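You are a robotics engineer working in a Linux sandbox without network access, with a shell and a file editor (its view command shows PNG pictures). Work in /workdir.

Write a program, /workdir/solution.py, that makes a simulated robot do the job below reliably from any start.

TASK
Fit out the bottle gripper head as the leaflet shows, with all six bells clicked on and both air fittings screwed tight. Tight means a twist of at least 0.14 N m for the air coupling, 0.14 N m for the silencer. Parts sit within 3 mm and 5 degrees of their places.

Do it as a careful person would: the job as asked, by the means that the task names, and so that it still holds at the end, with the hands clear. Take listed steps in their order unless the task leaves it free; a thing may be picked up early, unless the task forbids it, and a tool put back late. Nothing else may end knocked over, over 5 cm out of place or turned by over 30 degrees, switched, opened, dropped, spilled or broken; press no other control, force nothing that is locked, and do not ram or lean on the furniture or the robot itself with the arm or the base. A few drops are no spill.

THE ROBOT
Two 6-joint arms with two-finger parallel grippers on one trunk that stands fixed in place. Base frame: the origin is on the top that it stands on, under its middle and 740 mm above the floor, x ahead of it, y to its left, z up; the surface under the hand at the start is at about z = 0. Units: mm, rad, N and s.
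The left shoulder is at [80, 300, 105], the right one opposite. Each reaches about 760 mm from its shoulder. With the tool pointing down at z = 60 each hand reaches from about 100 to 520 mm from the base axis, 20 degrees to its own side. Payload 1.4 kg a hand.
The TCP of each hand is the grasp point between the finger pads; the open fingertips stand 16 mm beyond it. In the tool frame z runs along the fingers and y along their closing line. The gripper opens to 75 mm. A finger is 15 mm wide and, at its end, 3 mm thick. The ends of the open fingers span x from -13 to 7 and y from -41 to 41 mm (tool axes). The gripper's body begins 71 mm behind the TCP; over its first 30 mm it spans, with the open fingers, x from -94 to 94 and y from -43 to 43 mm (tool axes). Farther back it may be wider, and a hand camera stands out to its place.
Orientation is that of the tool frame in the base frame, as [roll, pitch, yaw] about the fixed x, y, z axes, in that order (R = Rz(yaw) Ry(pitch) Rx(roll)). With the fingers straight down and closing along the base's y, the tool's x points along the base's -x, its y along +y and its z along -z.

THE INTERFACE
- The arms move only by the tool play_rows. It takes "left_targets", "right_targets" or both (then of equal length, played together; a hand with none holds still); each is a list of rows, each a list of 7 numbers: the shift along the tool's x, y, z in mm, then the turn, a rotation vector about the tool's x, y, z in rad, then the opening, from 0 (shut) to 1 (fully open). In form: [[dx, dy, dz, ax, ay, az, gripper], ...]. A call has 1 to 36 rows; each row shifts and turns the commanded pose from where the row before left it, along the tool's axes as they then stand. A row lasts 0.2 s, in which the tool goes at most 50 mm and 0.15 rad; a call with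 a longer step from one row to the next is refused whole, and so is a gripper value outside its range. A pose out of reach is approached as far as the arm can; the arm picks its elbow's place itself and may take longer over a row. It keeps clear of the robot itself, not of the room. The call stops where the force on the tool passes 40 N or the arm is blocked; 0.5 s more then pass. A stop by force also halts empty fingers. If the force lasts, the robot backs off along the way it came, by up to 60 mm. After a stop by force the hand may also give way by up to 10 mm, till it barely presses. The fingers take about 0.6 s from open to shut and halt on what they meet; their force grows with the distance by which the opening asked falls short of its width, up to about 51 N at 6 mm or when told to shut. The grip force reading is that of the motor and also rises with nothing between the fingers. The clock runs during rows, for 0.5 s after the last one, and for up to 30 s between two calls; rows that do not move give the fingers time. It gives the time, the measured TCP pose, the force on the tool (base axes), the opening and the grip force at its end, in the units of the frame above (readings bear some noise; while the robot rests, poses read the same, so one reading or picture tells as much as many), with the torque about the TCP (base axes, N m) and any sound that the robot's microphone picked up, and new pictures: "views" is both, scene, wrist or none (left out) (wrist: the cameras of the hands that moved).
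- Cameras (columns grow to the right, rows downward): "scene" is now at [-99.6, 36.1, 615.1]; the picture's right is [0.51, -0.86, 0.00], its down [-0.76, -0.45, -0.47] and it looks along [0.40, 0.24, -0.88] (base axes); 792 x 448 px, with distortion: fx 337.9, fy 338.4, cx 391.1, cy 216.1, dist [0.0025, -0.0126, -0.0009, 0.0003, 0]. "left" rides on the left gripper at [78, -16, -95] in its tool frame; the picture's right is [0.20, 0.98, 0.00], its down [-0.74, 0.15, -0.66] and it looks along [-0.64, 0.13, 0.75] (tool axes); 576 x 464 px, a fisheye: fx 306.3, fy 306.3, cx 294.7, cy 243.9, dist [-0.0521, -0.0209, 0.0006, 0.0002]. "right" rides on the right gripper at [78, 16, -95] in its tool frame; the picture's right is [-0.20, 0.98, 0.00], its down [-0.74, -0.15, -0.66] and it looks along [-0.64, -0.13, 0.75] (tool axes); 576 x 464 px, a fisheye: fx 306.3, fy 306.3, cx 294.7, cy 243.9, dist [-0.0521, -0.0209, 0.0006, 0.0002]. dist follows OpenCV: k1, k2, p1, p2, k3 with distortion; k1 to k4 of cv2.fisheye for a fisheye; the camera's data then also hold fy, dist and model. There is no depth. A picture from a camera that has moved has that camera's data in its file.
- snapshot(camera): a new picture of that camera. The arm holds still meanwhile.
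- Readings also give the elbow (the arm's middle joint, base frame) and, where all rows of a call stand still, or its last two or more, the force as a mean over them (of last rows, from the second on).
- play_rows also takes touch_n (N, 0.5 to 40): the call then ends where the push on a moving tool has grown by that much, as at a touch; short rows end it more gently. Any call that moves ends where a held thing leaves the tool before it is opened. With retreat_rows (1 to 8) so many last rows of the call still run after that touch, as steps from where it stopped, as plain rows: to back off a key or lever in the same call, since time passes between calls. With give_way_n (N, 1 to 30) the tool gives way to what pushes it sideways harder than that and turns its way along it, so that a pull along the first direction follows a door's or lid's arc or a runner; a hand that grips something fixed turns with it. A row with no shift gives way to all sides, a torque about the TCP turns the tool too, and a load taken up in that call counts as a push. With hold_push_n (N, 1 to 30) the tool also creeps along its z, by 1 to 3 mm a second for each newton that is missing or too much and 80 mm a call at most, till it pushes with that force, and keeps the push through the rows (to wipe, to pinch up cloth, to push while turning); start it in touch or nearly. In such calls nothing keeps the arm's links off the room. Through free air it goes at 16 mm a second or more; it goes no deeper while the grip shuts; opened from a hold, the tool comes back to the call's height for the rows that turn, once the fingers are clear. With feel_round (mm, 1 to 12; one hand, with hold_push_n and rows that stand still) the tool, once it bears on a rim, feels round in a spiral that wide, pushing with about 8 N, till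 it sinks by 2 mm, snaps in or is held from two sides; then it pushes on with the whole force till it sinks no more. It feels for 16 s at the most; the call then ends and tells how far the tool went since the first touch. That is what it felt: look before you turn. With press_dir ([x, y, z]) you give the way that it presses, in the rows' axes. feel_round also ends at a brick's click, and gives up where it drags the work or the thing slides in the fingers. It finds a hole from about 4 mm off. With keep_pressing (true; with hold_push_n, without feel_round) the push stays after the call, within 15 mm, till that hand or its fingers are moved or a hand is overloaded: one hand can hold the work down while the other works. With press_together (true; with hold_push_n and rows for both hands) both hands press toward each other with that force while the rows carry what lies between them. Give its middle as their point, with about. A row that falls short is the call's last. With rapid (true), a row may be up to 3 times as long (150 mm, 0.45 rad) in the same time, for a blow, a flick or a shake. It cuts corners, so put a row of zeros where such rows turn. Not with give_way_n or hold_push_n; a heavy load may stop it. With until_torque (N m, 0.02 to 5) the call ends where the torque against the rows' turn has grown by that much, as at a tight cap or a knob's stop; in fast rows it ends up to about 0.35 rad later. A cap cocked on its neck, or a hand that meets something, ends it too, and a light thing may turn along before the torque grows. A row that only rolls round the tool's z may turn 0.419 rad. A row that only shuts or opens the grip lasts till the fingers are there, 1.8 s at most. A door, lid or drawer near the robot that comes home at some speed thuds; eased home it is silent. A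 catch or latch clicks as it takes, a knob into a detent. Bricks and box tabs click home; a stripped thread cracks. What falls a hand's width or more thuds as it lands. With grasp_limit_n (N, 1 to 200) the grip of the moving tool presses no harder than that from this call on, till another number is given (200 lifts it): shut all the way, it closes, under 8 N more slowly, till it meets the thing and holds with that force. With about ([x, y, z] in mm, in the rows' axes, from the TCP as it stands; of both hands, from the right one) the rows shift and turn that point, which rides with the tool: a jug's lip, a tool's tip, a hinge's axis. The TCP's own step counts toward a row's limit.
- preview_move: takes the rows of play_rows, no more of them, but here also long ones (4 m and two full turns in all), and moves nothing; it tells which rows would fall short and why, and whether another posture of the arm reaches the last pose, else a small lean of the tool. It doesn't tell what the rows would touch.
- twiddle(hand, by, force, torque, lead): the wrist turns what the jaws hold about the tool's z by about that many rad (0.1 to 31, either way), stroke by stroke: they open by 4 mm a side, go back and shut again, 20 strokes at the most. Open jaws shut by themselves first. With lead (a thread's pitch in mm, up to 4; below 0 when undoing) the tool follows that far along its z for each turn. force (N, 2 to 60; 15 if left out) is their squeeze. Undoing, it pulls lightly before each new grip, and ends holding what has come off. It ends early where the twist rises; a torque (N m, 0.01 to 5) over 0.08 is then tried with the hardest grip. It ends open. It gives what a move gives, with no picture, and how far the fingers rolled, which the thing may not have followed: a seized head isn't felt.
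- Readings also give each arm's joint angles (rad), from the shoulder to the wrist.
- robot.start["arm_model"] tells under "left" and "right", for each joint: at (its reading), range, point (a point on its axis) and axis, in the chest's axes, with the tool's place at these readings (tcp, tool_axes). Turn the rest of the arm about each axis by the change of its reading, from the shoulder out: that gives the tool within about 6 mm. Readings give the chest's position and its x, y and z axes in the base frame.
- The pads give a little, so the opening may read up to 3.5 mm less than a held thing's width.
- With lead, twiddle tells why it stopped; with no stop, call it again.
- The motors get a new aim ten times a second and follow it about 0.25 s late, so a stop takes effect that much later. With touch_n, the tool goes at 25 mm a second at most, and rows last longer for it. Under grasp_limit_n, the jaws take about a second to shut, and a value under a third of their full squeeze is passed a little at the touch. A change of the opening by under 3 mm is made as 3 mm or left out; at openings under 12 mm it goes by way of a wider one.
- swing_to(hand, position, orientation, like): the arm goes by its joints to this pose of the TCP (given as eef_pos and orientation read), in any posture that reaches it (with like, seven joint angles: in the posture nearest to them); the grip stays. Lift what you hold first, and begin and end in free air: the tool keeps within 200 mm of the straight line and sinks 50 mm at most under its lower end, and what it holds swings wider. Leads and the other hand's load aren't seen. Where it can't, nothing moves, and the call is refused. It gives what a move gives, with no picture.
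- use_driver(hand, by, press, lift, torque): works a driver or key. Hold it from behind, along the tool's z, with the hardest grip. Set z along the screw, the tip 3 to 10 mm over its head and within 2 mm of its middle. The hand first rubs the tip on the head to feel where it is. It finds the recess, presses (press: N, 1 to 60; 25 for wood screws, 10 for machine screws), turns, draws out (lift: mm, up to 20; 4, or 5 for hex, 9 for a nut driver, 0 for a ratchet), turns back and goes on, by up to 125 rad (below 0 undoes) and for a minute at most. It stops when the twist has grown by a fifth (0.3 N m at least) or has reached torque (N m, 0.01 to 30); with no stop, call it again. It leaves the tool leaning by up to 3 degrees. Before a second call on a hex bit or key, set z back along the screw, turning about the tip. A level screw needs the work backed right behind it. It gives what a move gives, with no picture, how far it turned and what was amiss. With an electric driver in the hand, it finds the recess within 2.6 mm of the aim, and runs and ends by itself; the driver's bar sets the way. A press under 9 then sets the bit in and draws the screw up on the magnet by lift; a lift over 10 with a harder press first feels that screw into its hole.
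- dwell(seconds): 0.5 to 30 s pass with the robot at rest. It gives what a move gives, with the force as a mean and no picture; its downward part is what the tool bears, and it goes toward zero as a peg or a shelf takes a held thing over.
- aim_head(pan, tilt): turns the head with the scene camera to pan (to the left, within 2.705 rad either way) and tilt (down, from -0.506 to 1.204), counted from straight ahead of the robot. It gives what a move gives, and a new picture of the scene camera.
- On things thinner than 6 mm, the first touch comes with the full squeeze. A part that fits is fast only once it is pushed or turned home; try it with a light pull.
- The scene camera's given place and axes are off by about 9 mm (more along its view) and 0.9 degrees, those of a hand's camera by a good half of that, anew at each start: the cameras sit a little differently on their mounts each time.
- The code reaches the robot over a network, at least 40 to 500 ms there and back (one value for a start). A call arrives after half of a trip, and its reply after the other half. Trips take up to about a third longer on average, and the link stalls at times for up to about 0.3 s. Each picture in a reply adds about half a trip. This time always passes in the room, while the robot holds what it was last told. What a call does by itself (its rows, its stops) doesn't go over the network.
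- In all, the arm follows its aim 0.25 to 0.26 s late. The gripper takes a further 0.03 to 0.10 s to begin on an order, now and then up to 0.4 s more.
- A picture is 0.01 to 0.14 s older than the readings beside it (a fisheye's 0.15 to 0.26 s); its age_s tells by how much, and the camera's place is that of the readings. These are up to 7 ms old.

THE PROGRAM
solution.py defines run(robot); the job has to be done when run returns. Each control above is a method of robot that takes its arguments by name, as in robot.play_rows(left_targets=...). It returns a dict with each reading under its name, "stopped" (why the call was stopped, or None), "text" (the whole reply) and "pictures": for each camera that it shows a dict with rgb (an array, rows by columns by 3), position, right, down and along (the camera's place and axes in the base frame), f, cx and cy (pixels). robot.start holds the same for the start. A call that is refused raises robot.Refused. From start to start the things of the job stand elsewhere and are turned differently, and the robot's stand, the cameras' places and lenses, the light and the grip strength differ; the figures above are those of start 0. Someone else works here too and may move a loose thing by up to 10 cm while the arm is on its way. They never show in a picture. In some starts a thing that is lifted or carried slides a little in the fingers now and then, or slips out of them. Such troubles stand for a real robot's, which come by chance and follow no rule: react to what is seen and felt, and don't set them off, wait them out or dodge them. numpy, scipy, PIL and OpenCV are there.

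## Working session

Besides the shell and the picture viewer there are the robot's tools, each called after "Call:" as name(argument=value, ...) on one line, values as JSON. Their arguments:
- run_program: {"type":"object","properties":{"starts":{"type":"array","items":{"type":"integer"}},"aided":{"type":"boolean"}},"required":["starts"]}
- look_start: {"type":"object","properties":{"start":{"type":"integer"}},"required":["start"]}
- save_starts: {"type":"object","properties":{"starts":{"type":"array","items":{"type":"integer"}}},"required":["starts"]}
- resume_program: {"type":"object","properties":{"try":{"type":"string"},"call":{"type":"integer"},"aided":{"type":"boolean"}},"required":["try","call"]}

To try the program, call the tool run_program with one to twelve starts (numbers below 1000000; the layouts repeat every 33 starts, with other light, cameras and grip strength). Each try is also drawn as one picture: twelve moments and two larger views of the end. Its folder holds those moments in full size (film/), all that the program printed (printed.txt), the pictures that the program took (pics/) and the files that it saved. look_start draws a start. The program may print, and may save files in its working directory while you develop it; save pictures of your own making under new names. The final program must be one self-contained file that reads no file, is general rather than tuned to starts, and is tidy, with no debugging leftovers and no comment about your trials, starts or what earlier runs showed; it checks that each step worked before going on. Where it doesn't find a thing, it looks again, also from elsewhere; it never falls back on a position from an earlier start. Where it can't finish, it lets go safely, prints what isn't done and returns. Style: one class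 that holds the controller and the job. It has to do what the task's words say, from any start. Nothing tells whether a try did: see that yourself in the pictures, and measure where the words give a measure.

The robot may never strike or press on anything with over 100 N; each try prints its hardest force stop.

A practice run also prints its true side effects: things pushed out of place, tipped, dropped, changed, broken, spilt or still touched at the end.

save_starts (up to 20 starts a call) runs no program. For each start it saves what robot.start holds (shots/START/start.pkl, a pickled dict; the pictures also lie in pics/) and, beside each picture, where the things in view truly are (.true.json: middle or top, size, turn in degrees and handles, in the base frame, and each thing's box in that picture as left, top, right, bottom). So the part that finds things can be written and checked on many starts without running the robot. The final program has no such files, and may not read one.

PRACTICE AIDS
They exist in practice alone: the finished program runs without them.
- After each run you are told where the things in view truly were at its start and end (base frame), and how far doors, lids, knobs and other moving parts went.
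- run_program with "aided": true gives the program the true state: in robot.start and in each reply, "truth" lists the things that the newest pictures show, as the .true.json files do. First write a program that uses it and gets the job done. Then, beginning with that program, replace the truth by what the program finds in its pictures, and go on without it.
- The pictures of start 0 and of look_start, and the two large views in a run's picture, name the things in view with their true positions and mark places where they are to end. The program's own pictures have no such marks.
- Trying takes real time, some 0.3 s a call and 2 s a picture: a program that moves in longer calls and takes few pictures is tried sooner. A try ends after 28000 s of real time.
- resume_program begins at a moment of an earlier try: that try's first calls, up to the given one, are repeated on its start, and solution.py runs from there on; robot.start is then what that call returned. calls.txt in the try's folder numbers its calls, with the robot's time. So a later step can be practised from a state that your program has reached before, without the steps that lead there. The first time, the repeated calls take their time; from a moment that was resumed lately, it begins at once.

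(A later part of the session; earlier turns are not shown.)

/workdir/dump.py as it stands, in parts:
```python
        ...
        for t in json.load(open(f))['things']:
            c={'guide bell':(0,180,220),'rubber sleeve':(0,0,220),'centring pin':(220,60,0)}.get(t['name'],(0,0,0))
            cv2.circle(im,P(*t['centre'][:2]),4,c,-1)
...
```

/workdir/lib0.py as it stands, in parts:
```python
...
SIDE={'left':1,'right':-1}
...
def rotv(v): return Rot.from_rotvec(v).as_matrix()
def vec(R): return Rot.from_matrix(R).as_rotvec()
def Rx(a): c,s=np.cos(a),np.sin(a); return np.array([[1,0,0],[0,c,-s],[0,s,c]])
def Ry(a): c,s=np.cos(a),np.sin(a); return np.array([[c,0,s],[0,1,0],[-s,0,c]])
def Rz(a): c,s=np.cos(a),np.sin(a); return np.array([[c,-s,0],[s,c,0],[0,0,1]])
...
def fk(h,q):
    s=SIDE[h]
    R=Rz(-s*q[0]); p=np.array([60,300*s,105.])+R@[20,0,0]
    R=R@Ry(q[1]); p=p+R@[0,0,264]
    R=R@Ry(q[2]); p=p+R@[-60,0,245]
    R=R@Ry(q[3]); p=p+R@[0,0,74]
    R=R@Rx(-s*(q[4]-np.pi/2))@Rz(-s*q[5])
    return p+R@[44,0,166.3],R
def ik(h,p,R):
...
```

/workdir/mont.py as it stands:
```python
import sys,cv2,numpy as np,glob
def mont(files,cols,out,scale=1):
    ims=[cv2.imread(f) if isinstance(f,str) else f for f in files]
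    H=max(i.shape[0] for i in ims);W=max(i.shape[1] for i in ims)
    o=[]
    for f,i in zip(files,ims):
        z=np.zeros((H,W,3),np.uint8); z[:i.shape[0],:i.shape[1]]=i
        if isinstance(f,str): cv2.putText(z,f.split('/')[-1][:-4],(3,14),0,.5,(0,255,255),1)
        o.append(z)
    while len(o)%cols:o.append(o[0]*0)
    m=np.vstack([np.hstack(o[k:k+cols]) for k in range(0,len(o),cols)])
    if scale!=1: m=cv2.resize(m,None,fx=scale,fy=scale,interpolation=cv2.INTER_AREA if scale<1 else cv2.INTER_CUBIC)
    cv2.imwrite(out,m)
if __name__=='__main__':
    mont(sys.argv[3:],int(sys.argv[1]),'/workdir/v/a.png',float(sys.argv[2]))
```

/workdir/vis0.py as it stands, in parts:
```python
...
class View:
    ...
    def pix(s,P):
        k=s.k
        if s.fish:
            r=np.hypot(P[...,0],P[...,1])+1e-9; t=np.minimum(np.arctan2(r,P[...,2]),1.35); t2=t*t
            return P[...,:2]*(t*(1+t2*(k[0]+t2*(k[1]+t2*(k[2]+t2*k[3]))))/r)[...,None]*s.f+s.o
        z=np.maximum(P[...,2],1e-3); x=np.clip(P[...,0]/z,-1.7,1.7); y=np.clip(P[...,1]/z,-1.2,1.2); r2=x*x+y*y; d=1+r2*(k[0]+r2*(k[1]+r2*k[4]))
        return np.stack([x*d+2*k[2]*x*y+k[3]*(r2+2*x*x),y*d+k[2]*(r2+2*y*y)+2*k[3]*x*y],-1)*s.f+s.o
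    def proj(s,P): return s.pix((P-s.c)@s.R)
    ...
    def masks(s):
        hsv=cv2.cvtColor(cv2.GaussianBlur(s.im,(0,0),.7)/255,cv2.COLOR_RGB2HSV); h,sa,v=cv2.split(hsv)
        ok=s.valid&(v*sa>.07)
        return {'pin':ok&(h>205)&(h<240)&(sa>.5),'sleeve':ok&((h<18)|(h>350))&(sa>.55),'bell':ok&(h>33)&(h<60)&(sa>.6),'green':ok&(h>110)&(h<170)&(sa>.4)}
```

View /workdir/v/a.png

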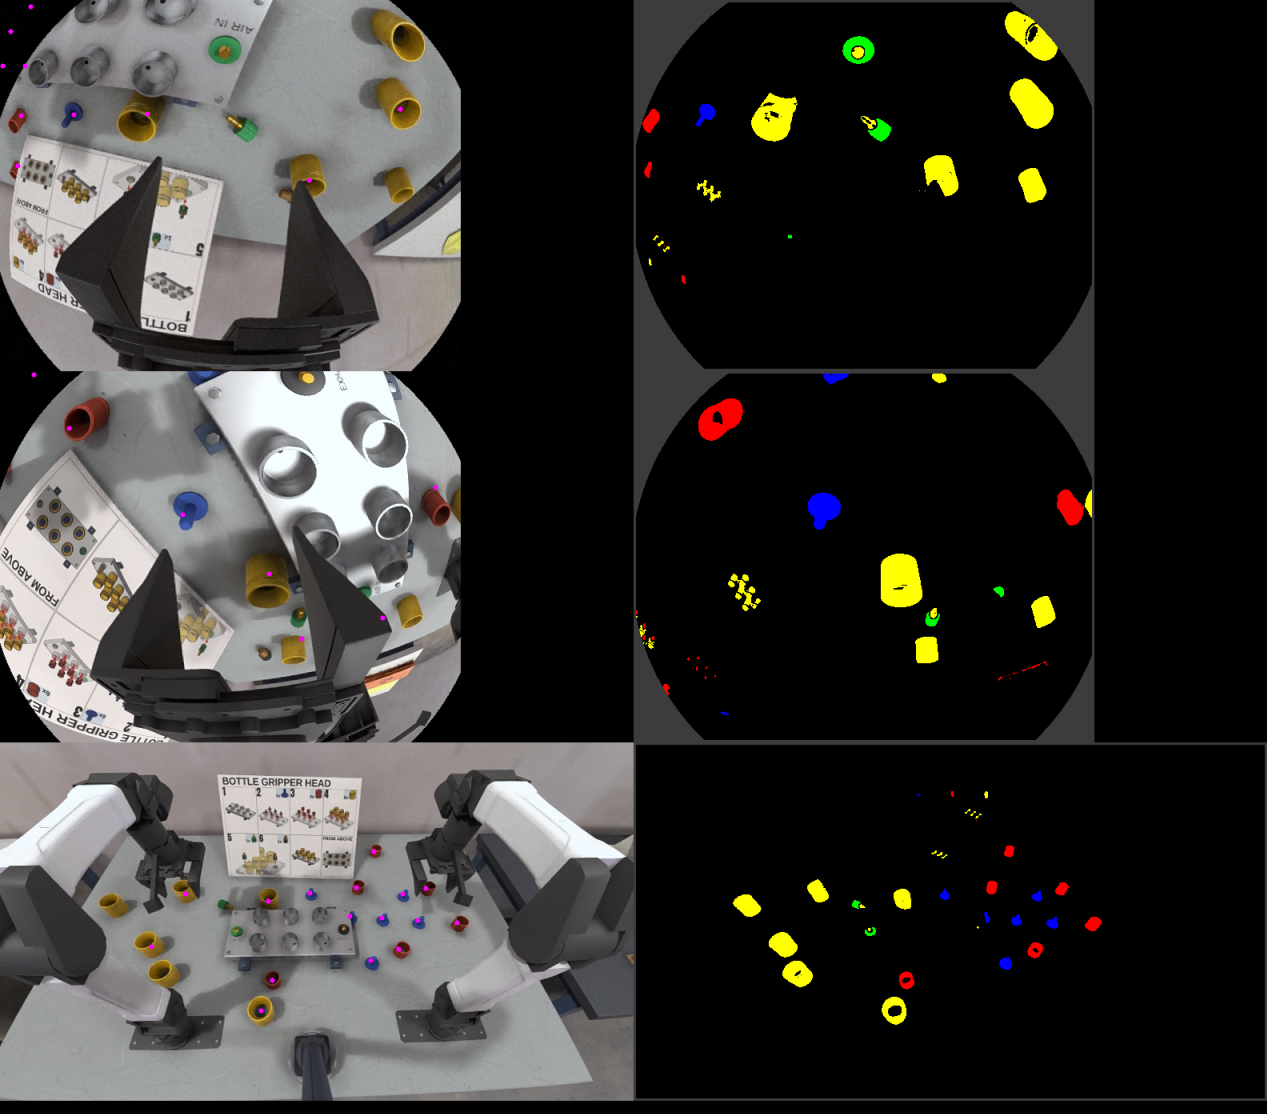

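```bash
cd /workdir; cat > vis1.py <<'E'
from vis0 import *
CH=['lum','pin','sleeve','bell','green']
# tubes: (r_out, r_in, z0, z1); rings: (r, z, inner edge too); walls: (r0,z0,r1,z1)
SH={'pin':dict(ch=1,tubes=[(19,0,0,3.5),(6.5,0,3.5,34),(5,0,34,36)],rings=[(19,0,0),(19,3.5,0),(6.5,34,0),(5,36,0)],walls=[(6.5,4,6.5,34)]),
    'sleeve':dict(ch=2,tubes=[(19,15,0,4),(18,15,4,30),(19,15,30,33),(18,15,33,34)],rings=[(19,1,0),(19,33,0),(15,34,1)],walls=[(18,5,18,29)]),
    'bell':dict(ch=3,tubes=[(27,25,0,50)],rings=[(27,0.5,0),(27,49.5,0),(25,50,1)],walls=[(27,2,27,48)])}
NAME={'centring pin':'pin','rubber sleeve':'sleeve','guide bell':'bell'}
def blocked(P,E,tubes,beyond=False):
    """tubes rows: x,y,rout,rin,z0,z1"""
    D=E-P; dz=np.where(abs(D[:,2])<1e-6,1e-6,D[:,2])[:,None]
    ta=(tubes[:,4]+.15-P[:,2:3])/dz; tb=(tubes[:,5]-.15-P[:,2:3])/dz
    t0=np.maximum(np.minimum(ta,tb),-3 if beyond else 0); t1=np.minimum(np.maximum(ta,tb),1)
    ox=P[:,0:1]-tubes[:,0]; oy=P[:,1:2]-tubes[:,1]; dx=D[:,0:1]; dy=D[:,1:2]
    tm=np.clip(-(ox*dx+oy*dy)/(dx*dx+dy*dy+1e-9),t0,np.maximum(t0,t1))
    d=lambda t:np.hypot(ox+t*dx,oy+t*dy)
    return (t1>t0)&(d(tm)<tubes[:,2]-.15)&((np.maximum(d(t0),d(t1))>tubes[:,3]+.15)|beyond)
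def edges(items,E,lines=(),step=3.5):
    """items: (shape, position); returns P, T, N(outward), channel, id"""
    out=[]; tubes=[]; tch=[]
    for j,(sh,c) in enumerate(items):
        c=np.array(c,float)
        for ro,ri,z0,z1 in sh['tubes']: tubes.append((c[0],c[1],ro,ri,z0+c[2],z1+c[2])); tch.append(sh['ch'])
        for k,(r,z,inner) in enumerate(sh['rings']):
            a=np.linspace(0,2*np.pi,max(10,int(2*np.pi*r/step)),endpoint=False); u=np.column_stack([np.cos(a),np.sin(a),0*a])
            P=c+r*u+[0,0,z]; out.append(np.column_stack([P,np.cross([0,0,1],u),u+[0,0,0]*u,np.tile([sh['ch'],inner,j,k],(len(a),1))]))
        e=E[:2]-c[:2]; D=np.linalg.norm(e)
        for k,(r0,z0,r1,z1) in enumerate(sh['walls']):
            co=(r0+(r1-r0)/(z1-z0)*(E[2]-c[2]-z0))/D
            if abs(co)>.9: continue
            t=np.linspace(0,1,max(2,int((z1-z0)/step)+1))[:,None]
            for sg in(1,-1):
                a=np.arctan2(e[1],e[0])+sg*np.arccos(co); u=np.array([np.cos(a),np.sin(a),0])
                A=c+r0*u+[0,0,z0]; B=c+r1*u+[0,0,z1]
                out.append(np.column_stack([A+t*(B-A),np.tile([*((B-A)/np.linalg.norm(B-A)),*u,sh['ch'],sh['ch']==0,j,10+k],(len(t),1))]))
    for k,(A,B) in enumerate(lines):
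        A=np.array(A,float);B=np.array(B,float); n=np.linalg.norm(B-A); t=np.linspace(.02,.98,int(n/step/2)+2)[:,None]
        out.append(np.column_stack([A+t*(B-A),np.tile([*((B-A)/n),0,0,1,0,1,-1,k],(len(t),1))]))
    M=np.vstack(out); tubes=np.array(tubes); tch=np.array(tch)
    M=M[~blocked(M[:,:3],E,tubes).any(1)]
    back=(blocked(M[:,:3],E,tubes,True)&(tch==M[:,9:10])).any(1)&(M[:,9]>0)
    M[back|(M[:,10]==1)&(M[:,9]<4),9]=0
    return M[(M[:,9]>0)|(M[:,10]>0)]
def image_edges(v,M,R,t):
    """object pose R,t in the camera frame"""
    P=M[:,:3]@R.T+t; uv=v.pix(P); tg=v.pix(P+.1*M[:,3:6]@R.T)-uv
    n=np.column_stack([tg[:,1],-tg[:,0]]); n/=np.linalg.norm(n,axis=1,keepdims=True)+1e-12
    n*=np.where((n*(v.pix(P+.1*M[:,6:9]@R.T)-uv)).sum(1)<0,-1,1)[:,None]
    i=np.rint(uv).astype(int); ok=(i[:,0]>=0)&(i[:,0]<v.W)&(i[:,1]>=0)&(i[:,1]<v.H)&(P[:,2]>10)
    ok[ok]=v.valid[i[ok,1],i[ok,0]]
    return P,uv,n,ok
def search(v,uv,n,ch,reach):
    o=np.arange(-reach-1,reach+1.01,.5); g=(uv[:,None]+n[:,None]*o[:,None]).astype(np.float32)
    prof=np.zeros(g.shape[:2],np.float32)
    for c in np.unique(ch).astype(int):
        k=ch==c; prof[k]=cv2.remap(v.ch[CH[c]],g[k],None,cv2.INTER_CUBIC,borderMode=cv2.BORDER_REPLICATE)
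    d=prof[:,:-2]-prof[:,2:]; d[ch==0]=abs(d[ch==0]); o=o[2:-2]
    a,b,c=d[:,:-2],d[:,1:-1],d[:,2:]
    sc=np.where((b>=a)&(b>c)&(b>2.5),np.sqrt(np.maximum(b,0)),0)*np.exp(-.5*(o/reach*1.2)**2)
    j=sc.argmax(1); i=np.arange(len(j)); a,b,c=a[i,j],b[i,j],c[i,j]
    return o[j]+.25*(a-c)/np.minimum(a-2*b+c,-1e-6),np.where(sc[i,j]>0,b,0)
def jac(v,P,piv):
    uv=v.pix(P); D=np.stack([(v.pix(P+.01*e)-uv)/.01 for e in np.eye(3)],-1)
    return np.concatenate([D,np.cross((P-piv)[:,None],D)],-1)
def fit(v,model,R,t,info,reaches=(6,4,2.5,1.5,1.5),piv=None,prior=None):
    """info: 6x6 prior on (shift, turn about the pivot) in the camera frame"""
    R0,t0=(R,t) if prior is None else prior
    piv=np.zeros(3) if piv is None else piv
    for reach in reaches:
        M=model(-R.T@t); P,uv,n,ok=image_edges(v,M,R,t); M,P,uv,n=M[ok],P[ok],uv[ok],n[ok]
        if len(M)<8: return None
        e,st=search(v,uv,n,M[:,9],reach); J=np.einsum('ni,nij->nj',n,jac(v,P,piv))
        dR=R@R0.T; x0=np.r_[t-piv-dR@(t0-piv),vec(dR)]; x=np.zeros(6); w0=np.minimum(st/12,1)
        for k in (1,.6,.4,.3):
            w=w0/(1+((e-J@x)/max(.5,reach*k))**2)**2
            H=J.T@(J*w[:,None]); x=np.linalg.solve(H+info,J.T@(w*e)-info@x0)
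        dR=rotv(x[3:]); R=dR@R; t=dR@(t-piv)+piv+x[:3]
    r=e-J@x
    return dict(R=R,t=t,H=H,score=np.mean((st>4)&(abs(r)<.8)),n=len(M),M=M,uv=uv+n*(J@x)[:,None],r=r,st=st,nrm=n,w=w)
def prior_info(mm,deg): return np.diag([mm**-2.]*3+[np.radians(deg)**-2]*3)
def draw(v,f,k=2):
    im=cv2.resize(np.clip(v.im,0,255).astype(np.uint8)[:,:,::-1],None,fx=k,fy=k,interpolation=cv2.INTER_CUBIC)
    for u,r,st in zip(f['uv'],f['r'],f['st']):
        u=np.rint((u+.5)*k-.5).astype(int); cv2.circle(im,tuple(u.tolist()),1,(0,255,0) if st>4 and abs(r)<.8 else (255,0,255),-1)
    return im
E
cat > t1.py <<'E'
from vis1 import *
from mont import mont
from scipy.optimize import least_squares
L=pickle.load(open('/workdir/runs/005_start5/log.pkl','rb'))
T={}
for l in L:
    for t in l['truth']: T[tuple(t['centre'][:2])]=NAME[t['name']]
print(len(T))
items=[(SH[k],(*c,0)) for c,k in T.items()]
res={}
for i,l in enumerate(L):
    v=View(l['pic']); ms=v.masks()
    cen={k:np.array([c for c,s in zip(*(lambda a:(a[3][1:],a[2][1:]))(cv2.connectedComponentsWithStats(m.astype(np.uint8)))) if s[4]>60]).reshape(-1,2) for k,m in ms.items()}
    C=np.array([(*c,{'pin':9,'sleeve':17,'bell':25}[k]) for c,k in T.items()]); K=list(T.values())
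    Pc=(C-v.c)@v.R; uv=v.pix(Pc); vis=[j for j in range(len(C)) if 20<uv[j,0]<v.W-20 and 15<uv[j,1]<v.H-20 and np.hypot(*(uv[j]-v.o))<(285 if v.fish else 900) and len(cen[K[j]])]
    def rs(x,sc):
        u=v.pix(Pc@rotv(x[3:]).T+x[:3]); r=[]
        for j in vis:
            d=cen[K[j]]-u[j]; r+=list(d[np.linalg.norm(d,axis=1).argmin()])
        return np.r_[r,x[:3]/3,x[3:]/.05]
    x=np.zeros(6)
    for sc in (15,6,2): x=least_squares(rs,x,args=(sc,),loss='cauchy',f_scale=sc,x_scale=[1,1,1,.005,.005,.005]).x
    R=rotv(x[3:])@v.R.T; t=x[:3]-R@v.c
    f=fit(v,lambda E:edges(items,E),R,t,prior_info(20,10),(8,6,4,2.5,1.5,1.5))
    c=-f['R'].T@f['t']; res[i]=(f['R'].T,c)
    print(i,l['cam'],l['tag'],f['n'],round(f['score'],2),c-v.c,np.degrees(vec(f['R'].T@v.R.T)),np.sqrt(np.diag(np.linalg.inv(f['H'])))[:3])
pickle.dump(res,open('cams5.pkl','wb'))
E
python3 t1.py
```

```text
16
0 right pin 265 0.75 [-4.08  1.85  5.2 ] [-2.52  1.    4.07] [0.52 0.47 0.22]
1 right pin 235 0.66 [-3.78  1.41  5.73] [-2.53  0.97  3.95] [0.36 0.28 0.17]
2 right pin 230 0.6 [-6.5   0.72  1.12] [-3.67  1.12  2.19] [0.35 0.26 0.18]
3 right pin 265 0.7 [-5.44  1.29  4.3 ] [-2.9   0.92  3.61] [0.56 0.51 0.24]
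4 right sleeve 273 0.57 [-3.83  2.91  5.7 ] [-1.15  1.56  4.31] [0.72 0.71 0.68]
5 right sleeve 255 0.58 [-4.04  3.87  5.81] [-1.47  1.41  4.29] [0.49 0.59 0.45]
6 right sleeve 264 0.68 [-3.78  4.03  6.2 ] [-1.33  1.48  4.29] [0.47 0.42 0.49]
7 right sleeve 233 0.73 [-7.35  5.79 -0.86] [-3.25  2.28  2.34] [0.32 0.43 0.38]
8 right  346 0.7 [-5.85  2.4   4.98] [-1.89  1.82  3.8 ] [0.68 0.6  0.59]
9 left bell 104 0.97 [-5.66 -1.3  -5.4 ] [ 1.81 -1.18  1.05] [14222.02   751.06   618.11]
10 left bell 102 0.75 [-2.56 -0.75 -6.72] [ 1.53 -0.41  0.65] [11501.02   417.77   476.05]
11 left bell 106 0.18 [-7.26 -7.48  1.14] [4.11 0.38 0.12] [18615.66  2958.65  3195.79]
12 left bell 83 0.9 [-2.24 -0.46 -5.  ] [ 1.55 -0.68  1.05] [25059.24  3025.36  1396.64]
13 left  244 0.75 [-3.69  4.18 -6.91] [ 1.46 -1.24 -1.  ] [0.64 0.9  0.35]
14 left coup 164 0.74 [-2.62  6.77 -6.39] [ 1.05 -1.01 -1.61] [0.87 0.8  0.18]
15 left  269 0.71 [-3.59  5.14 -7.23] [ 1.32 -1.32 -0.87] [0.66 0.95 0.34]
16 left plate 701 0.55 [ 1.57 -5.04 -1.99] [ 1.48 -2.34 -0.62] [0.45 0.35 0.21]
17 left plate 531 0.68 [-0.57  0.55 -5.59] [ 1.81 -1.37 -0.67] [0.33 0.63 0.36]
18 left plate 843 0.47 [ 2.72  0.23 -4.85] [ 1.52 -1.6  -0.78] [0.61 0.36 0.22]
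19 left plate 640 0.59 [-0.19 -1.22 -8.56] [ 1.55 -2.1  -0.83] [0.79 0.59 0.31]
20 left plate 409 0.74 [-3.04  2.77 -6.33] [ 1.68 -1.15 -0.85] [0.57 1.1  0.46]
21 left plate 433 0.67 [-1.07  1.66 -7.96] [ 1.68 -1.47 -0.81] [0.33 0.67 0.25]
22 left plate 637 0.57 [ 0.05 -0.29 -8.06] [ 1.6  -1.98 -0.93] [0.63 0.44 0.36]
23 left plate 279 0.78 [-9.27  2.62 -7.28] [ 1.28 -1.54 -1.18] [0.98 0.87 0.31]
24 left plate 256 0.79 [-6.37  5.05 -3.93] [ 1.24 -1.01 -1.03] [0.59 0.68 0.28]
25 left plate 315 0.68 [-3.75 -1.3  -8.3 ] [ 1.85 -0.92 -1.04] [0.77 0.8  0.25]
26 left plate 800 0.52 [ 3.36 -2.11 -3.5 ] [ 1.49 -1.78 -1.04] [0.67 0.37 0.28]
27 left plate 312 0.79 [-8.55  1.69 -7.04] [ 1.41 -1.33 -1.43] [0.92 0.91 0.31]
28 left plate 726 0.54 [-0.33  1.38 -9.66] [ 1.42 -1.96 -1.17] [0.28 0.43 0.23]
29 left plate 318 0.7 [-6.93  2.34 -7.97] [ 1.52 -1.35 -1.24] [0.73 0.73 0.28]
30 left plate 370 0.62 [-5.82  1.52 -8.05] [ 1.47 -1.56 -1.12] [0.68 0.92 0.38]
31 left plate 776 0.46 [ 2.95 -0.79 -3.95] [ 1.68 -1.61 -0.76] [0.59 0.37 0.3 ]
32 left plate 460 0.61 [-0.09  1.58 -8.14] [ 1.79 -1.75 -0.74] [0.42 0.91 0.39]
33 left plate 697 0.62 [ 0.76  0.07 -8.12] [ 1.44 -2.02 -0.86] [0.57 0.54 0.31]
34 left plate 794 0.6 [ 0.93 -5.56 -1.39] [ 1.68 -2.4  -0.71] [0.55 0.31 0.17]
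35 left plate 512 0.59 [ 0.28  3.26 -6.  ] [ 1.6  -1.2  -0.95] [0.37 0.82 0.3 ]
36 left plate 606 0.5 [ -4.42   0.69 -12.79] [ 1.46 -2.76 -1.25] [0.38 0.81 0.25]
37 left plate 306 0.74 [-6.87  2.52 -7.87] [ 1.5  -1.4  -1.11] [0.93 0.79 0.32]
38 left  372 0.74 [ 2.6   2.25 -1.61] [ 1.56  0.58 -0.52] [0.63 0.74 0.32]
39 right plate 319 0.62 [-3.18 -4.29  0.86] [-3.35 -2.86  3.3 ] [0.98 2.56 1.14]
40 right plate 733 0.71 [-1.26 -3.37  3.74] [-3.56 -1.39  3.41] [0.38 0.45 0.21]
41 right plate 574 0.67 [ 1.86 -2.5   6.92] [-3.61 -1.81  3.8 ] [0.42 0.4  0.21]
42 right plate 501 0.66 [ 1.48 -2.37  8.04] [-3.76 -1.51  3.67] [0.39 0.48 0.23]
43 right plate 542 0.77 [ 6.98 -0.67  8.98] [-3.18 -1.87  4.22] [0.47 0.42 0.25]
44 right plate 568 0.76 [-1.15 -3.02  3.32] [-3.62 -1.4   3.4 ] [0.43 0.51 0.27]
45 right plate 430 0.66 [ 3.23 -1.3   8.84] [-3.6  -1.5   3.73] [0.51 0.37 0.23]
46 right plate 662 0.71 [-3.54 -1.41 -1.25] [-3.44 -1.41  3.7 ] [0.41 0.56 0.21]
47 right plate 588 0.69 [ 3.45 -2.35  7.24] [-3.24 -2.09  3.86] [0.68 0.48 0.22]
48 right plate 514 0.66 [-0.21 -4.32  1.35] [-3.43 -2.5   3.26] [0.43 0.57 0.25]
49 right plate 494 0.61 [ 7.19  4.14 10.98] [-2.82 -2.12  4.29] [0.48 0.51 0.26]
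50 right plate 437 0.73 [ 4.24 -0.91  8.09] [-3.19 -2.32  4.08] [0.8  0.45 0.28]
51 right plate 723 0.68 [-0.62 -2.07  3.73] [-2.84 -1.34  4.36] [0.29 0.33 0.16]
52 right plate 573 0.61 [-6.31  2.18 -1.51] [-2.46 -1.05  4.6 ] [0.52 0.43 0.25]
53 right plate 406 0.85 [-1.71 -2.22  5.17] [-3.77 -1.42  3.4 ] [0.47 0.96 0.37]
54 right plate 573 0.75 [ 1.03 -1.78  6.02] [-3.52 -1.78  3.76] [0.46 0.38 0.22]
55 right plate 558 0.72 [-3.7  -1.42 -0.27] [-3.19 -1.46  3.83] [0.4  0.6  0.24]
56 right plate 525 0.7 [-2.27 -0.25  2.9 ] [-3.37 -0.64  3.78] [0.43 0.78 0.28]
57 right plate 580 0.76 [-5.73 -0.26 -0.46] [-3.33 -0.64  3.75] [0.45 0.35 0.21]
58 right plate 326 0.65 [-0.58 -3.77  2.34] [-3.3  -2.43  3.42] [0.63 1.34 0.42]
59 right plate 586 0.74 [-2.4  -1.29  1.62] [-3.23 -1.49  3.98] [0.38 0.45 0.23]
60 right plate 484 0.68 [ 0.75 -0.83  7.09] [-3.42 -1.73  3.96] [0.5  0.44 0.25]
61 right  493 0.73 [-4.85  0.72  5.18] [-2.84  0.85  4.02] [0.53 0.58 0.26]
62 scene  1007 0.83 [ 6.31 10.18 -7.65] [-0.81  0.26  0.22] [0.91 1.35 0.39]
63 right  495 0.82 [-2.63 -3.77  2.7 ] [-3.84 -1.8   2.98] [0.42 0.59 0.28]
64 left hand 645 0.64 [ 0.17 -0.15 -1.08] [ 1.95 -1.79  0.64] [0.7  0.65 0.55]
65 right hand 494 0.8 [-2.59 -4.17  2.5 ] [-3.78 -1.84  3.  ] [0.43 0.6  0.29]
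66 scene  1007 0.85 [ 6.12 10.09 -7.76] [-0.77  0.23  0.17] [0.92 1.37 0.39]
```

```bash
cd /workdir; cat > t2.py <<'E'
from vis1 import *
from mont import mont
L=pickle.load(open('/workdir/runs/005_start5/log.pkl','rb')); cams=pickle.load(open('cams5.pkl','rb'))
V=[]
for i in range(16,61):
    v=View(L[i]['pic']); v.R,v.c=cams[i]; V.append(v)
S=2
X,Y=np.meshgrid(np.arange(410,180,-1/S),np.arange(240,-160,-1/S),indexing='ij')
def stack(z):
    o=[]
    for v in V:
        uv=v.proj(np.stack([X,Y,X*0+z],-1)).astype(np.float32)
        g=v.ch['lum']; e=np.hypot(cv2.Sobel(g,-1,1,0),cv2.Sobel(g,-1,0,1))/8; e=np.minimum(e,15); e[~v.valid]=np.nan
        e[200:][g[200:]<55]=np.nan
        a=cv2.remap(e,uv,None,cv2.INTER_LINEAR,borderValue=np.nan); o.append(a)
    return np.nanmean(o,0)
sc={}
for z in range(20,80,2):
    a=stack(z); sc[z]=a; print(z,round(np.nanstd(a-ndi.gaussian_filter(np.nan_to_num(a),5)),3),end='; ')
pickle.dump(sc,open('/tmp/sc.pkl','wb'))
E
python3 t2.py 2>/dev/null
```

```text
20 0.453; 22 0.465; 24 0.49; 26 0.529; 28 0.6; 30 0.722; 32 0.893; 34 0.989; 36 0.912; 38 0.795; 40 0.707; 42 0.61; 44 0.545; 46 0.515; 48 0.511; 50 0.517; 52 0.522; 54 0.523; 56 0.606; 58 0.662; 60 0.564; 62 0.491; 64 0.458; 66 0.441; 68 0.43; 70 0.427; 72 0.426; 74 0.427; 76 0.426; 78 0.429; 
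```

```bash
cd /workdir; python3 - <<'E'
import pickle,cv2,numpy as np
sc=pickle.load(open('/tmp/sc.pkl','rb'))
o=[np.clip(np.nan_to_num(sc[z])*20,0,255).astype(np.uint8) for z in (34,58)]
cv2.imwrite('v/a.png',cv2.resize(np.vstack(o),None,fx=1.5,fy=1.5,interpolation=cv2.INTER_CUBIC))
E
```

```text
(no output)
```

View /workdir/v/a.png

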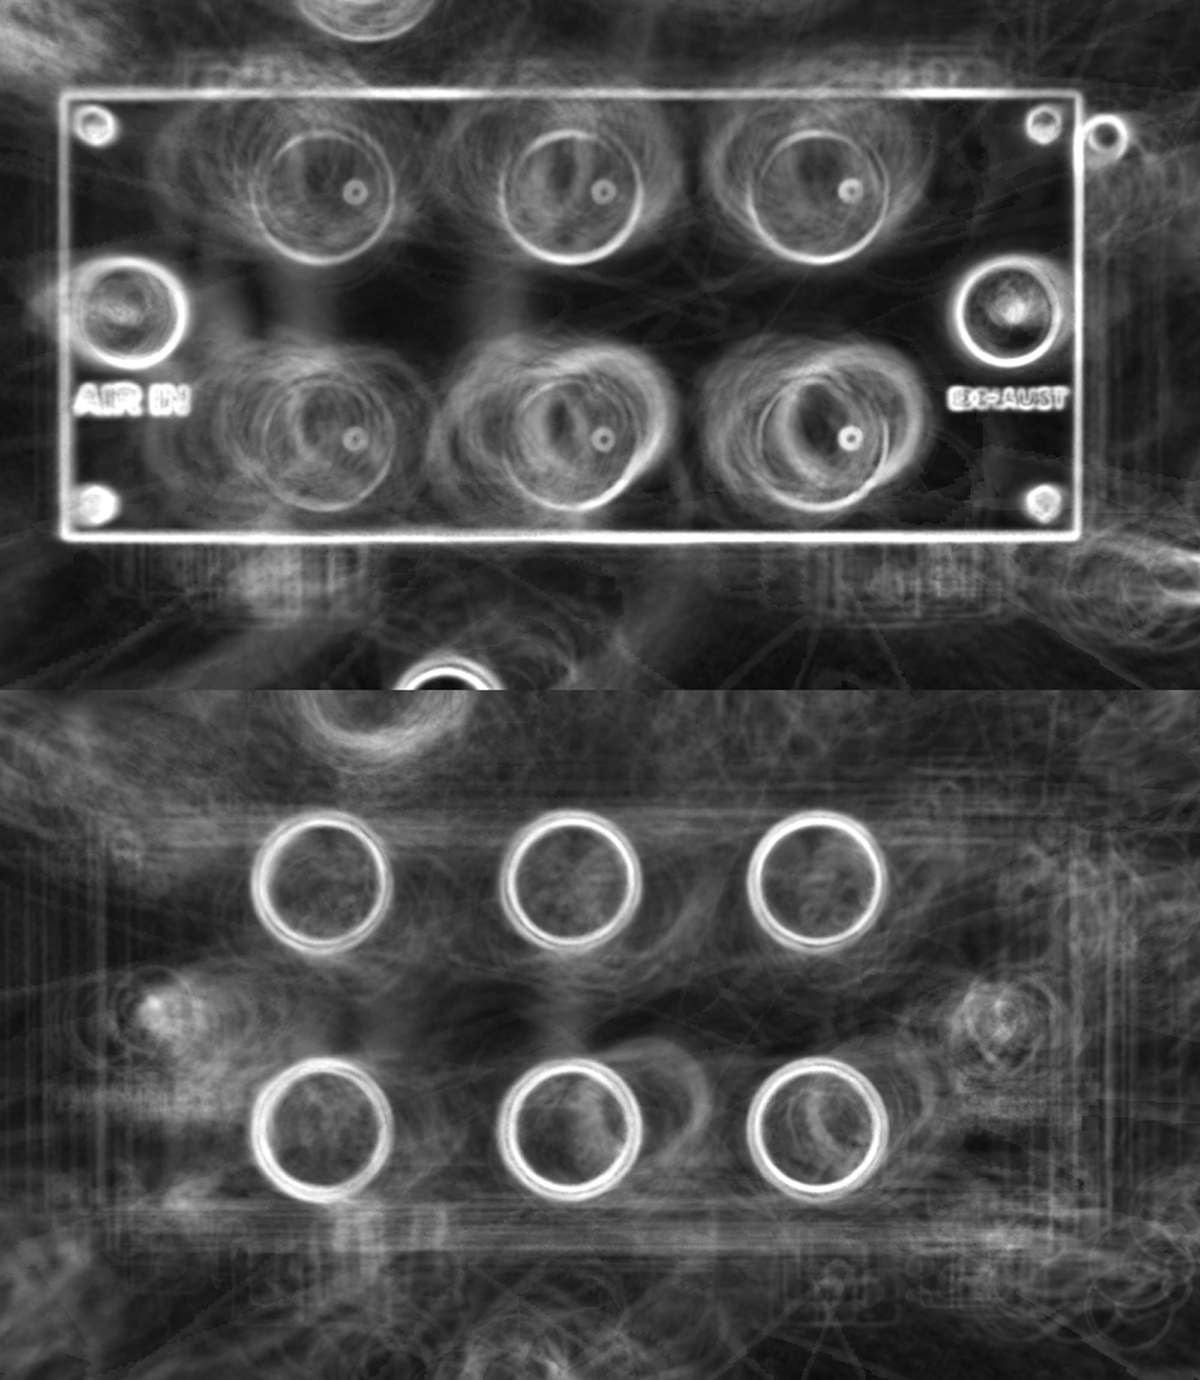

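```bash
cd /workdir; cat > t3.py <<'E'
from vis1 import *
from mont import mont
import copy
L=pickle.load(open('/workdir/runs/005_start5/log.pkl','rb')); cams=pickle.load(open('cams5.pkl','rb'))
T={}
for l in L:
    for t in l['truth']: T[tuple(t['centre'][:2])]=NAME[t['name']]
par=dict(cx=410-315.5/3,cy=240-570.5/3,yaw=0.,px=82.4,py=82.6,top=34.,rim=58.,ro=23.,ri=20.3,rb=23.,stud=146.,dr=17.3,dz=37.,sr=5.,sz=49.,hx=74.,hy=169.4,ho=10.8,hr=2.2,hz=34.2,
  p_r=19.,p_z0=0.,p_z1=3.5,p_sr=6.5,p_sz=34.,p_tr=5.,p_tz=36.,s_r=19.,s_z0=1.,s_z1=33.,s_ri=15.,s_zi=34.,s_w=18.,b_r0=27.,b_z0=.5,b_r1=27.,b_z1=49.5,b_ri=25.,b_zi=50.,b_w0=27.,b_w1=27.)
def build(p):
    g=type('o',(),p)
    sh={'pin':dict(ch=1,tubes=[(g.p_r,0,g.p_z0,g.p_z1),(g.p_sr,0,g.p_z1,g.p_sz),(g.p_tr,0,g.p_sz,g.p_tz)],rings=[(g.p_r,g.p_z0,0),(g.p_r,g.p_z1,0),(g.p_sr,g.p_sz,0),(g.p_tr,g.p_tz,0)],walls=[(g.p_sr,4,g.p_sr,33)]),
    'sleeve':dict(ch=2,tubes=[(g.s_r,15,g.s_z0,4),(g.s_w,15,4,30),(g.s_r,g.s_ri,30,g.s_z1),(18,g.s_ri,g.s_z1,g.s_zi)],rings=[(g.s_r,g.s_z0,0),(g.s_r,g.s_z1,0),(g.s_ri,g.s_zi,1)],walls=[(g.s_w,6,g.s_w,28)]),
    'bell':dict(ch=3,tubes=[(min(g.b_r0,g.b_w0),25,g.b_z0,33),(min(g.b_r1,g.b_w1),g.b_ri,33,g.b_z1)],rings=[(g.b_r0,g.b_z0,0),(g.b_r1,g.b_z1,0),(g.b_ri,g.b_zi,1)],walls=[(g.b_w0,2,g.b_w0,30),(g.b_w1,38,g.b_w1,48)])}
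    R=Rz(g.yaw); W=lambda x,y,z=0:R@[x,y,z]+[g.cx,g.cy,0]
    sock=dict(ch=0,tubes=[(min(g.ro,g.rb),g.ri,g.top,g.rim)],rings=[(g.ro,g.rim,1),(g.ri,g.rim,1),(g.rb,g.top,1)],walls=[(g.rb,g.top+2,g.rb,g.rim-2)])
    hole=dict(ch=0,tubes=[],rings=[(g.hr,g.hz,1)],walls=[])
    it=[(sh[k],(*c,0)) for c,k in T.items()]
    for a in(-.5,.5):
        for b in(-1,0,1): it+=[(sock,W(a*g.px,b*g.py)),(hole,W(a*g.px,b*g.py-g.ho))]
    for s,ch in((1,4),(-1,0)):
        it+=[(dict(ch=ch,tubes=[(g.dr,0,g.top,g.dz)],rings=[(g.dr,g.top,ch==0),(g.dr,g.dz,ch==0)],walls=[]),W(0,s*g.stud)),
             (dict(ch=3,tubes=[(g.sr,0,g.dz,g.sz)],rings=[(g.sr,g.sz,0)],walls=[(g.sr,g.dz+2,g.sr,g.sz-2)]),W(0,s*g.stud))]
    C=[W(a*g.hx,b*g.hy,g.top) for a,b in((1,1),(1,-1),(-1,-1),(-1,1))]
    return it,[(C[i],C[i-1]) for i in range(4)]
V={i:View(L[i]['pic']) for i in range(0,62) if i not in(9,10,11,12)}
pose={i:(cams[i][0].T,-cams[i][0].T@cams[i][1]) for i in V}
import vis1
keys=list(par)
def allpts(it,ln,E):
    b=vis1.blocked; vis1.blocked=lambda P,E,t,beyond=False:np.zeros((len(P),len(t)),bool)
    vis1.blocked=b
for itn in range(4):
    it,ln=build(par); A=np.zeros((len(keys),)*2); B=np.zeros(len(keys)); sc=[]
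    pert=[build({**par,k:par[k]+(1e-3 if k!='yaw' else 1e-5)}) for k in keys]
    for i,v in V.items():
        f=fit(v,lambda E:edges(it,E,ln),*pose[i],prior_info(20,10),(2.5,2,1.5)); pose[i]=(f['R'],f['t']); sc.append(f['score'])
        M=f['M']; P=M[:,:3]@f['R'].T+f['t']; Jc=np.einsum('ni,nij->nj',f['nrm'],jac(v,P,np.zeros(3))); Jp=np.zeros((len(M),len(keys)))
        for (j,k) in set(map(tuple,M[:,11:13].astype(int))):
            m=(M[:,11]==j)&(M[:,12]==k)
            for a,(it2,ln2) in enumerate(pert):
                if j<0: d=np.tile((np.mean(ln2[k],0)-np.mean(ln[k],0)),(m.sum(),1)); 
                else:
                    s1,s2=it[j][0],it2[j][0]
                    dr,dz=(np.array(s2['rings'][k][:2],float)-s1['rings'][k][:2]) if k<10 else (s2['walls'][k-10][0]-s1['walls'][k-10][0],0)
                    d=np.array(it2[j][1])-it[j][1]+M[m,6:9]*dr+[0,0,dz]
                Jp[m,a]=((d@f['R'].T)*Jc[m,:3]).sum(1)/(1e-3 if keys[a]!='yaw' else 1e-5)
        w=f['w']; Hc=Jc.T@(Jc*w[:,None]); Q=Jp-Jc@np.linalg.solve(Hc,Jc.T@(Jp*w[:,None]))
        A+=Q.T@(Q*w[:,None]); B+=Q.T@(w*f['r'])
    x=np.linalg.solve(A+np.eye(len(keys))*.5,B)
    for k,d in zip(keys,x): par[k]+=d*1.3
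    print(np.mean(sc),abs(x).max())
print({k:round(float(v),2) for k,v in par.items()},par['yaw'])
pickle.dump((par,pose),open('par5.pkl','wb'))
it,ln=build(par)
mont([draw(V[i],fit(V[i],lambda E:edges(it,E,ln),*pose[i],prior_info(20,10),(1.5,)))[:620] for i in (25,41)],1,'v/a.png')
E
time python3 t3.py
```

```text
0.6828329661063278 0.4401150060202366
0.7499780403347792 0.41829937871741435
0.7674160094210788 0.5692638666805584
0.7810009585254297 0.5992985316328748
{'cx': 305.26, 'cy': 50.07, 'yaw': 0.0, 'px': 82.53, 'py': 82.5, 'top': 33.44, 'rim': 57.72, 'ro': 22.55, 'ri': 20.13, 'rb': 22.89, 'stud': 146.07, 'dr': 16.68, 'dz': 37.24, 'sr': 4.95, 'sz': 49.51, 'hx': 74.19, 'hy': 169.25, 'ho': 10.94, 'hr': 2.75, 'hz': 33.83, 'p_r': 18.64, 'p_z0': 2.36, 'p_z1': 4.11, 'p_sr': 6.39, 'p_sz': 33.35, 'p_tr': 4.88, 'p_tz': 35.55, 's_r': 18.81, 's_z0': 1.29, 's_z1': 32.59, 's_ri': 15.79, 's_zi': 33.64, 's_w': 18.0, 'b_r0': 26.62, 'b_z0': 0.22, 'b_r1': 26.69, 'b_z1': 49.14, 'b_ri': 24.17, 'b_zi': 49.69, 'b_w0': 26.53, 'b_w1': 26.63} 4.939704572586731e-05
real	0m40.912s
user	0m52.747s
sys	0m6.542s
```

View /workdir/v/a.png

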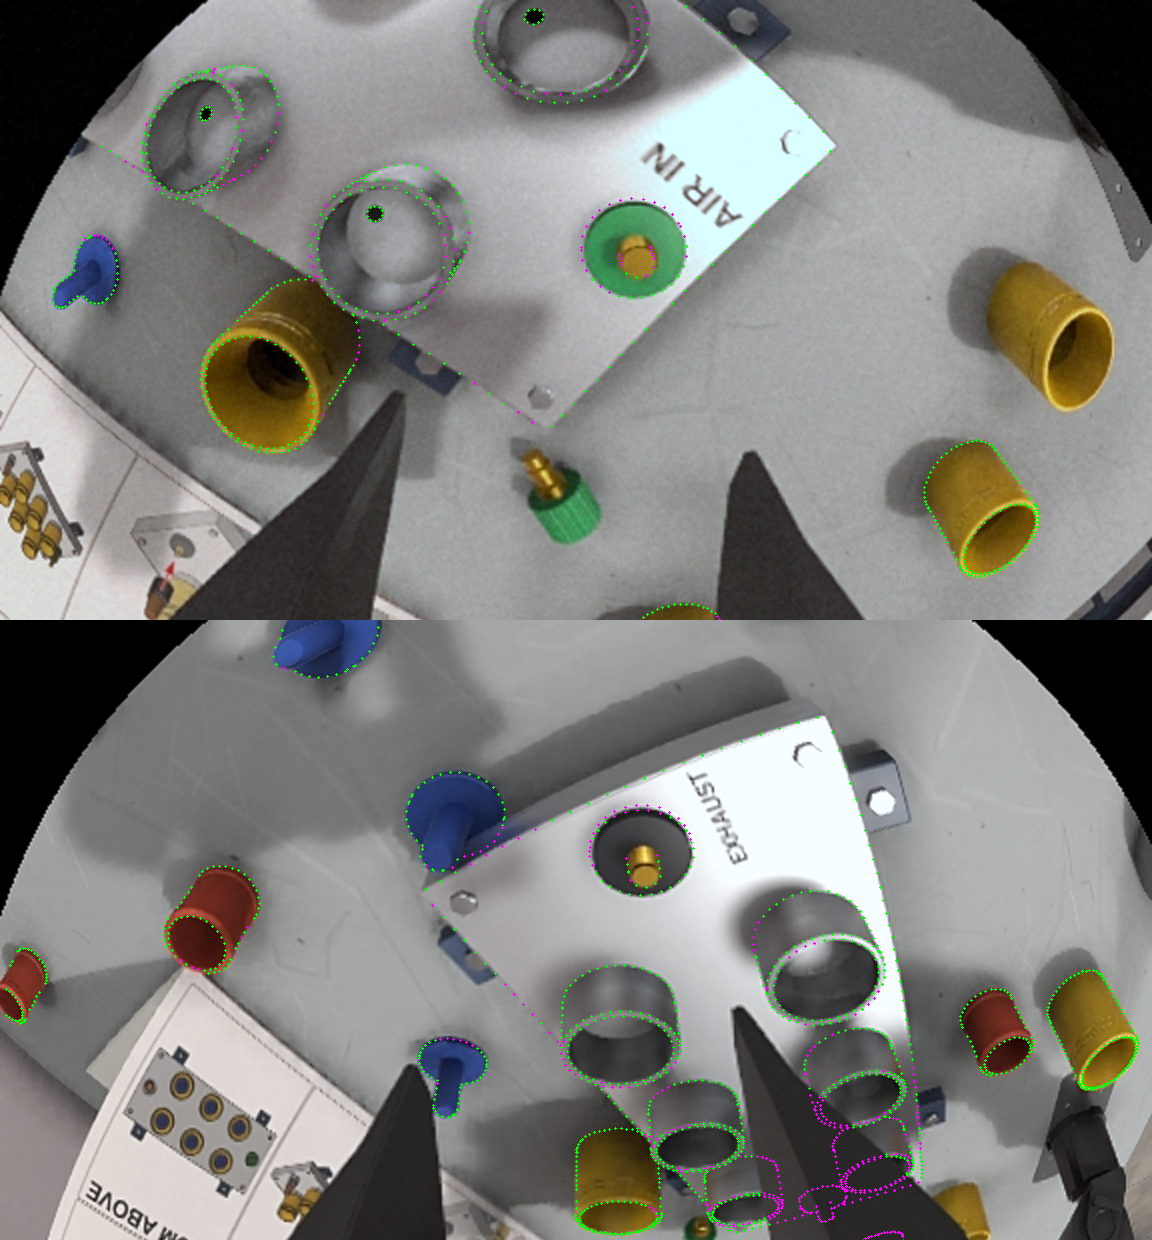

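```bash
cd /workdir; sed -i 's/hz=34.2,/hz=34.2,d0=35.5,dr0=17.,sz0=46.,/; s/rings=\[(g.dr,g.top,ch==0)/rings=[(g.dr0,g.d0,ch==0)/; s/tubes=\[(g.dr,0,g.top,g.dz)\]/tubes=[(min(g.dr,g.dr0),0,g.d0,g.dz)]/; s/p_z0=0.,p_z1=3.5/p_z0=2.5,p_z1=4.2/; s/range(4):$/range(8):/; s/hr=2.2/hr=2.7/' t3.py; python3 t3.py | tail -2
cat > t4.py <<'E'
from vis1 import *
from scipy.optimize import least_squares
L=pickle.load(open('/workdir/runs/005_start5/log.pkl','rb')); par,pose=pickle.load(open('par5.pkl','rb'))
def chain(h,q):
    s=SIDE[h]; o=[]
    p=np.array([60,300*s,105.]); o.append((p,np.array([0,0,-s])))
    R=Rz(-s*q[0]); p=p+R@[20,0,0]; o.append((p,R[:,1]))
    R=R@Ry(q[1]); p=p+R@[0,0,264]; o.append((p,R[:,1]))
    R=R@Ry(q[2]); p=p+R@[-60,0,245]; o.append((p,R[:,1]))
    R=R@Ry(q[3]); p=p+R@[0,0,74]; o.append((p,-s*R[:,0]))
    R=R@Rx(-s*(q[4]-np.pi/2)); o.append((p,-s*R[:,2]))
    R=R@Rz(-s*q[5]); return o,p+R@[44,0,166.3],R
def grav(h,q):
    o,p,R=chain(h,q); pts=[((o[1][0]+o[2][0])/2,1.3,1),((o[2][0]+o[3][0])/2,1.0,2),(o[3][0]*.3+o[4][0]*.7,.45,3),(o[4][0]+R[:,2]*15,.4,4),(o[4][0]+R[:,2]*80,.6,5)]
    return np.array([sum(np.cross((c-o[j][0])/1000,[0,0,-9.8*m])@o[j][1] for c,m,k in pts if k>=j) for j in range(6)])
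if __name__=='__main__':
  for h in SIDE:
    D=[]
    for i,(R,t) in pose.items():
        l=L[i]
        if l['cam']!=h: continue
        v=View(l['pic']); p=np.array(l['read'][h+'_eef_pos']); Rt=Rot.from_euler('xyz',l['read'][h+'_orientation']).as_matrix()
        q=np.delete(l['read'][h+'_joint angles'],2); pf,Rf=fk(h,q)
        D.append((q,Rt.T@(v.c-p),Rt.T@v.R,-R.T@t,R.T,grav(h,q),i,p-pf,ik(h,p,Rt)))
    print(np.std([d[1] for d in D],0),np.mean([d[1] for d in D],0),np.mean([d[7] for d in D],0),np.std([d[7] for d in D],0))
    cp=np.mean([d[1] for d in D],0); cR=Rot.from_matrix([d[2] for d in D]).mean().as_matrix()
    for mode in range(4):
        def rs(x):
            r=[]
            for q,_,_,c,Rc,g,i,_,qi in D:
                p,R=fk(h,qi+x[:6]+(mode>0)*x[12:18]*g+(mode>2)*(x[24:30]*np.sin(qi)+x[30:36]*np.cos(qi)))
                pc=p+R@(cp+x[6:9]); R2=R@rotv(x[9:12])@cR
                if mode>1: B=rotv(x[21:24]); pc=B@(pc-[60,300*SIDE[h],105])+[60,300*SIDE[h],105]+x[18:21]; R2=B@R2
                r+=list(pc-c)+list(vec(R2@Rc.T)*200)
            return np.r_[r,x[:6]/.1,x[6:9]/10,x[9:12]/.02,x[12:18]/.02,x[18:21]/6,x[21:24]/.02,x[24:]/.03]
        o=least_squares(rs,np.zeros(36),x_scale='jac'); r=o.fun[:-36].reshape(-1,6); x=o.x
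        print(h,mode,'rms',np.sqrt((r**2).mean(0))*[1,1,1,.29,.29,.29],'\n  off',np.degrees(x[:6]),'cam',x[6:9],np.degrees(x[9:12]),'sag',np.degrees(x[12:18]),'base',x[18:21],np.degrees(x[21:24]),np.degrees(x[24:]) if mode>2 else '')
E
python3 t4.py
```

```text
0.8086669636607169 0.328498878219295
{'cx': 305.27, 'cy': 50.08, 'yaw': -0.0, 'px': 82.54, 'py': 82.51, 'top': 33.58, 'rim': 57.89, 'ro': 22.49, 'ri': 20.13, 'rb': 22.89, 'stud': 146.03, 'dr': 16.1, 'dz': 38.6, 'sr': 4.92, 'sz': 50.14, 'hx': 74.21, 'hy': 169.32, 'ho': 10.97, 'hr': 2.75, 'hz': 33.98, 'd0': 34.02, 'dr0': 15.77, 'sz0': 46.0, 'p_r': 18.85, 'p_z0': 3.73, 'p_z1': 3.92, 'p_sr': 6.37, 'p_sz': 33.48, 'p_tr': 5.0, 'p_tz': 35.62, 's_r': 18.83, 's_z0': 1.51, 's_z1': 32.62, 's_ri': 15.88, 's_zi': 33.9, 's_w': 18.0, 'b_r0': 26.6, 'b_z0': 0.31, 'b_r1': 26.69, 'b_z1': 49.24, 'b_ri': 24.15, 'b_zi': 49.82, 'b_w0': 26.52, 'b_w1': 26.61} -4.894246740022664e-06
[0.26 0.45 0.23] [ 77.16 -16.22 -96.  ] [0.04 0.09 0.05] [0.2  0.23 0.28]
left 0 rms [1.   1.09 1.13 0.33 0.17 0.12] 
  off [ 1.11 -0.4   1.08 -1.35  1.88 -0.26] cam [0.41 3.66 2.22] [-0.24  0.23 -0.09] sag [0. 0. 0. 0. 0. 0.] base [0. 0. 0.] [0. 0. 0.] 
left 1 rms [0.77 1.11 0.91 0.31 0.2  0.12] 
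  off [ 1.13 -1.18  0.37 -1.37  1.87 -0.25] cam [0.26 3.78 2.39] [-0.24  0.21 -0.1 ] sag [0.   0.11 0.14 0.34 0.18 0.  ] base [0. 0. 0.] [0. 0. 0.] 
left 2 rms [0.3  0.33 0.29 0.07 0.08 0.1 ] 
  off [ 0.26  0.69 -0.66 -0.26  1.37 -0.98] cam [0.73 3.32 4.92] [-0.12  0.1  -0.06] sag [0.   0.04 0.1  0.24 0.88 0.  ] base [-1.66 -2.65 -2.31] [-0.12 -1.32 -0.01] 
left 3 rms [0.3  0.33 0.27 0.06 0.06 0.1 ] 
  off [ 0.16  0.67 -0.82  0.06  1.2  -0.95] cam [0.83 3.33 5.51] [-0.14  0.06 -0.06] sag [-0.    0.04  0.07  0.15  0.16  0.  ] base [-1.56 -2.59 -2.64] [-0.11 -1.33 -0.01] [ 0.05 -0.03  0.11 -0.15  0.14 -0.05  0.1   0.04 -0.05  0.31  0.65 -0.03]
[0.17 0.3  0.14] [ 78.16  16.22 -94.91] [-0.04  0.03  0.03] [0.23 0.23 0.23]
right 0 rms [1.63 1.5  0.9  0.49 0.27 0.11] 
  off [ 1.15  0.5   0.41 -0.44  3.11 -3.12] cam [ 1.21  4.15 -9.29] [-0.64  0.58 -0.24] sag [0. 0. 0. 0. 0. 0.] base [0. 0. 0.] [0. 0. 0.] 
right 1 rms [1.59 1.5  0.79 0.48 0.28 0.11] 
  off [ 1.15  0.54 -1.15 -0.43  3.11 -3.12] cam [ 1.34  4.15 -9.6 ] [-0.64  0.71 -0.24] sag [-0.   -0.01  0.32 -0.46 -1.29  0.  ] base [0. 0. 0.] [0. 0. 0.] 
right 2 rms [0.47 0.53 0.36 0.1  0.08 0.1 ] 
  off [ 0.68  0.31 -0.79  0.81  2.67 -3.48] cam [ 1.82  3.4  -6.13] [-0.54  0.44 -0.23] sag [0.   0.03 0.19 0.12 0.46 0.  ] base [ 3.49  4.86 -3.38] [ 0.21 -1.09  0.03] 
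right 3 rms [0.44 0.43 0.28 0.09 0.07 0.11] 
  off [ 0.17  0.23 -0.67  0.22  2.74 -3.58] cam [ 1.8   3.48 -5.8 ] [-0.54  0.37 -0.23] sag [-0.   -0.02  0.22  0.33  0.12 -0.  ] base [ 3.32  4.58 -2.38] [ 0.2  -1.1   0.01] [ 0.13  0.6  -0.16  0.49 -0.07  0.02  0.62  0.41 -0.15 -0.08  0.5   0.13]
```

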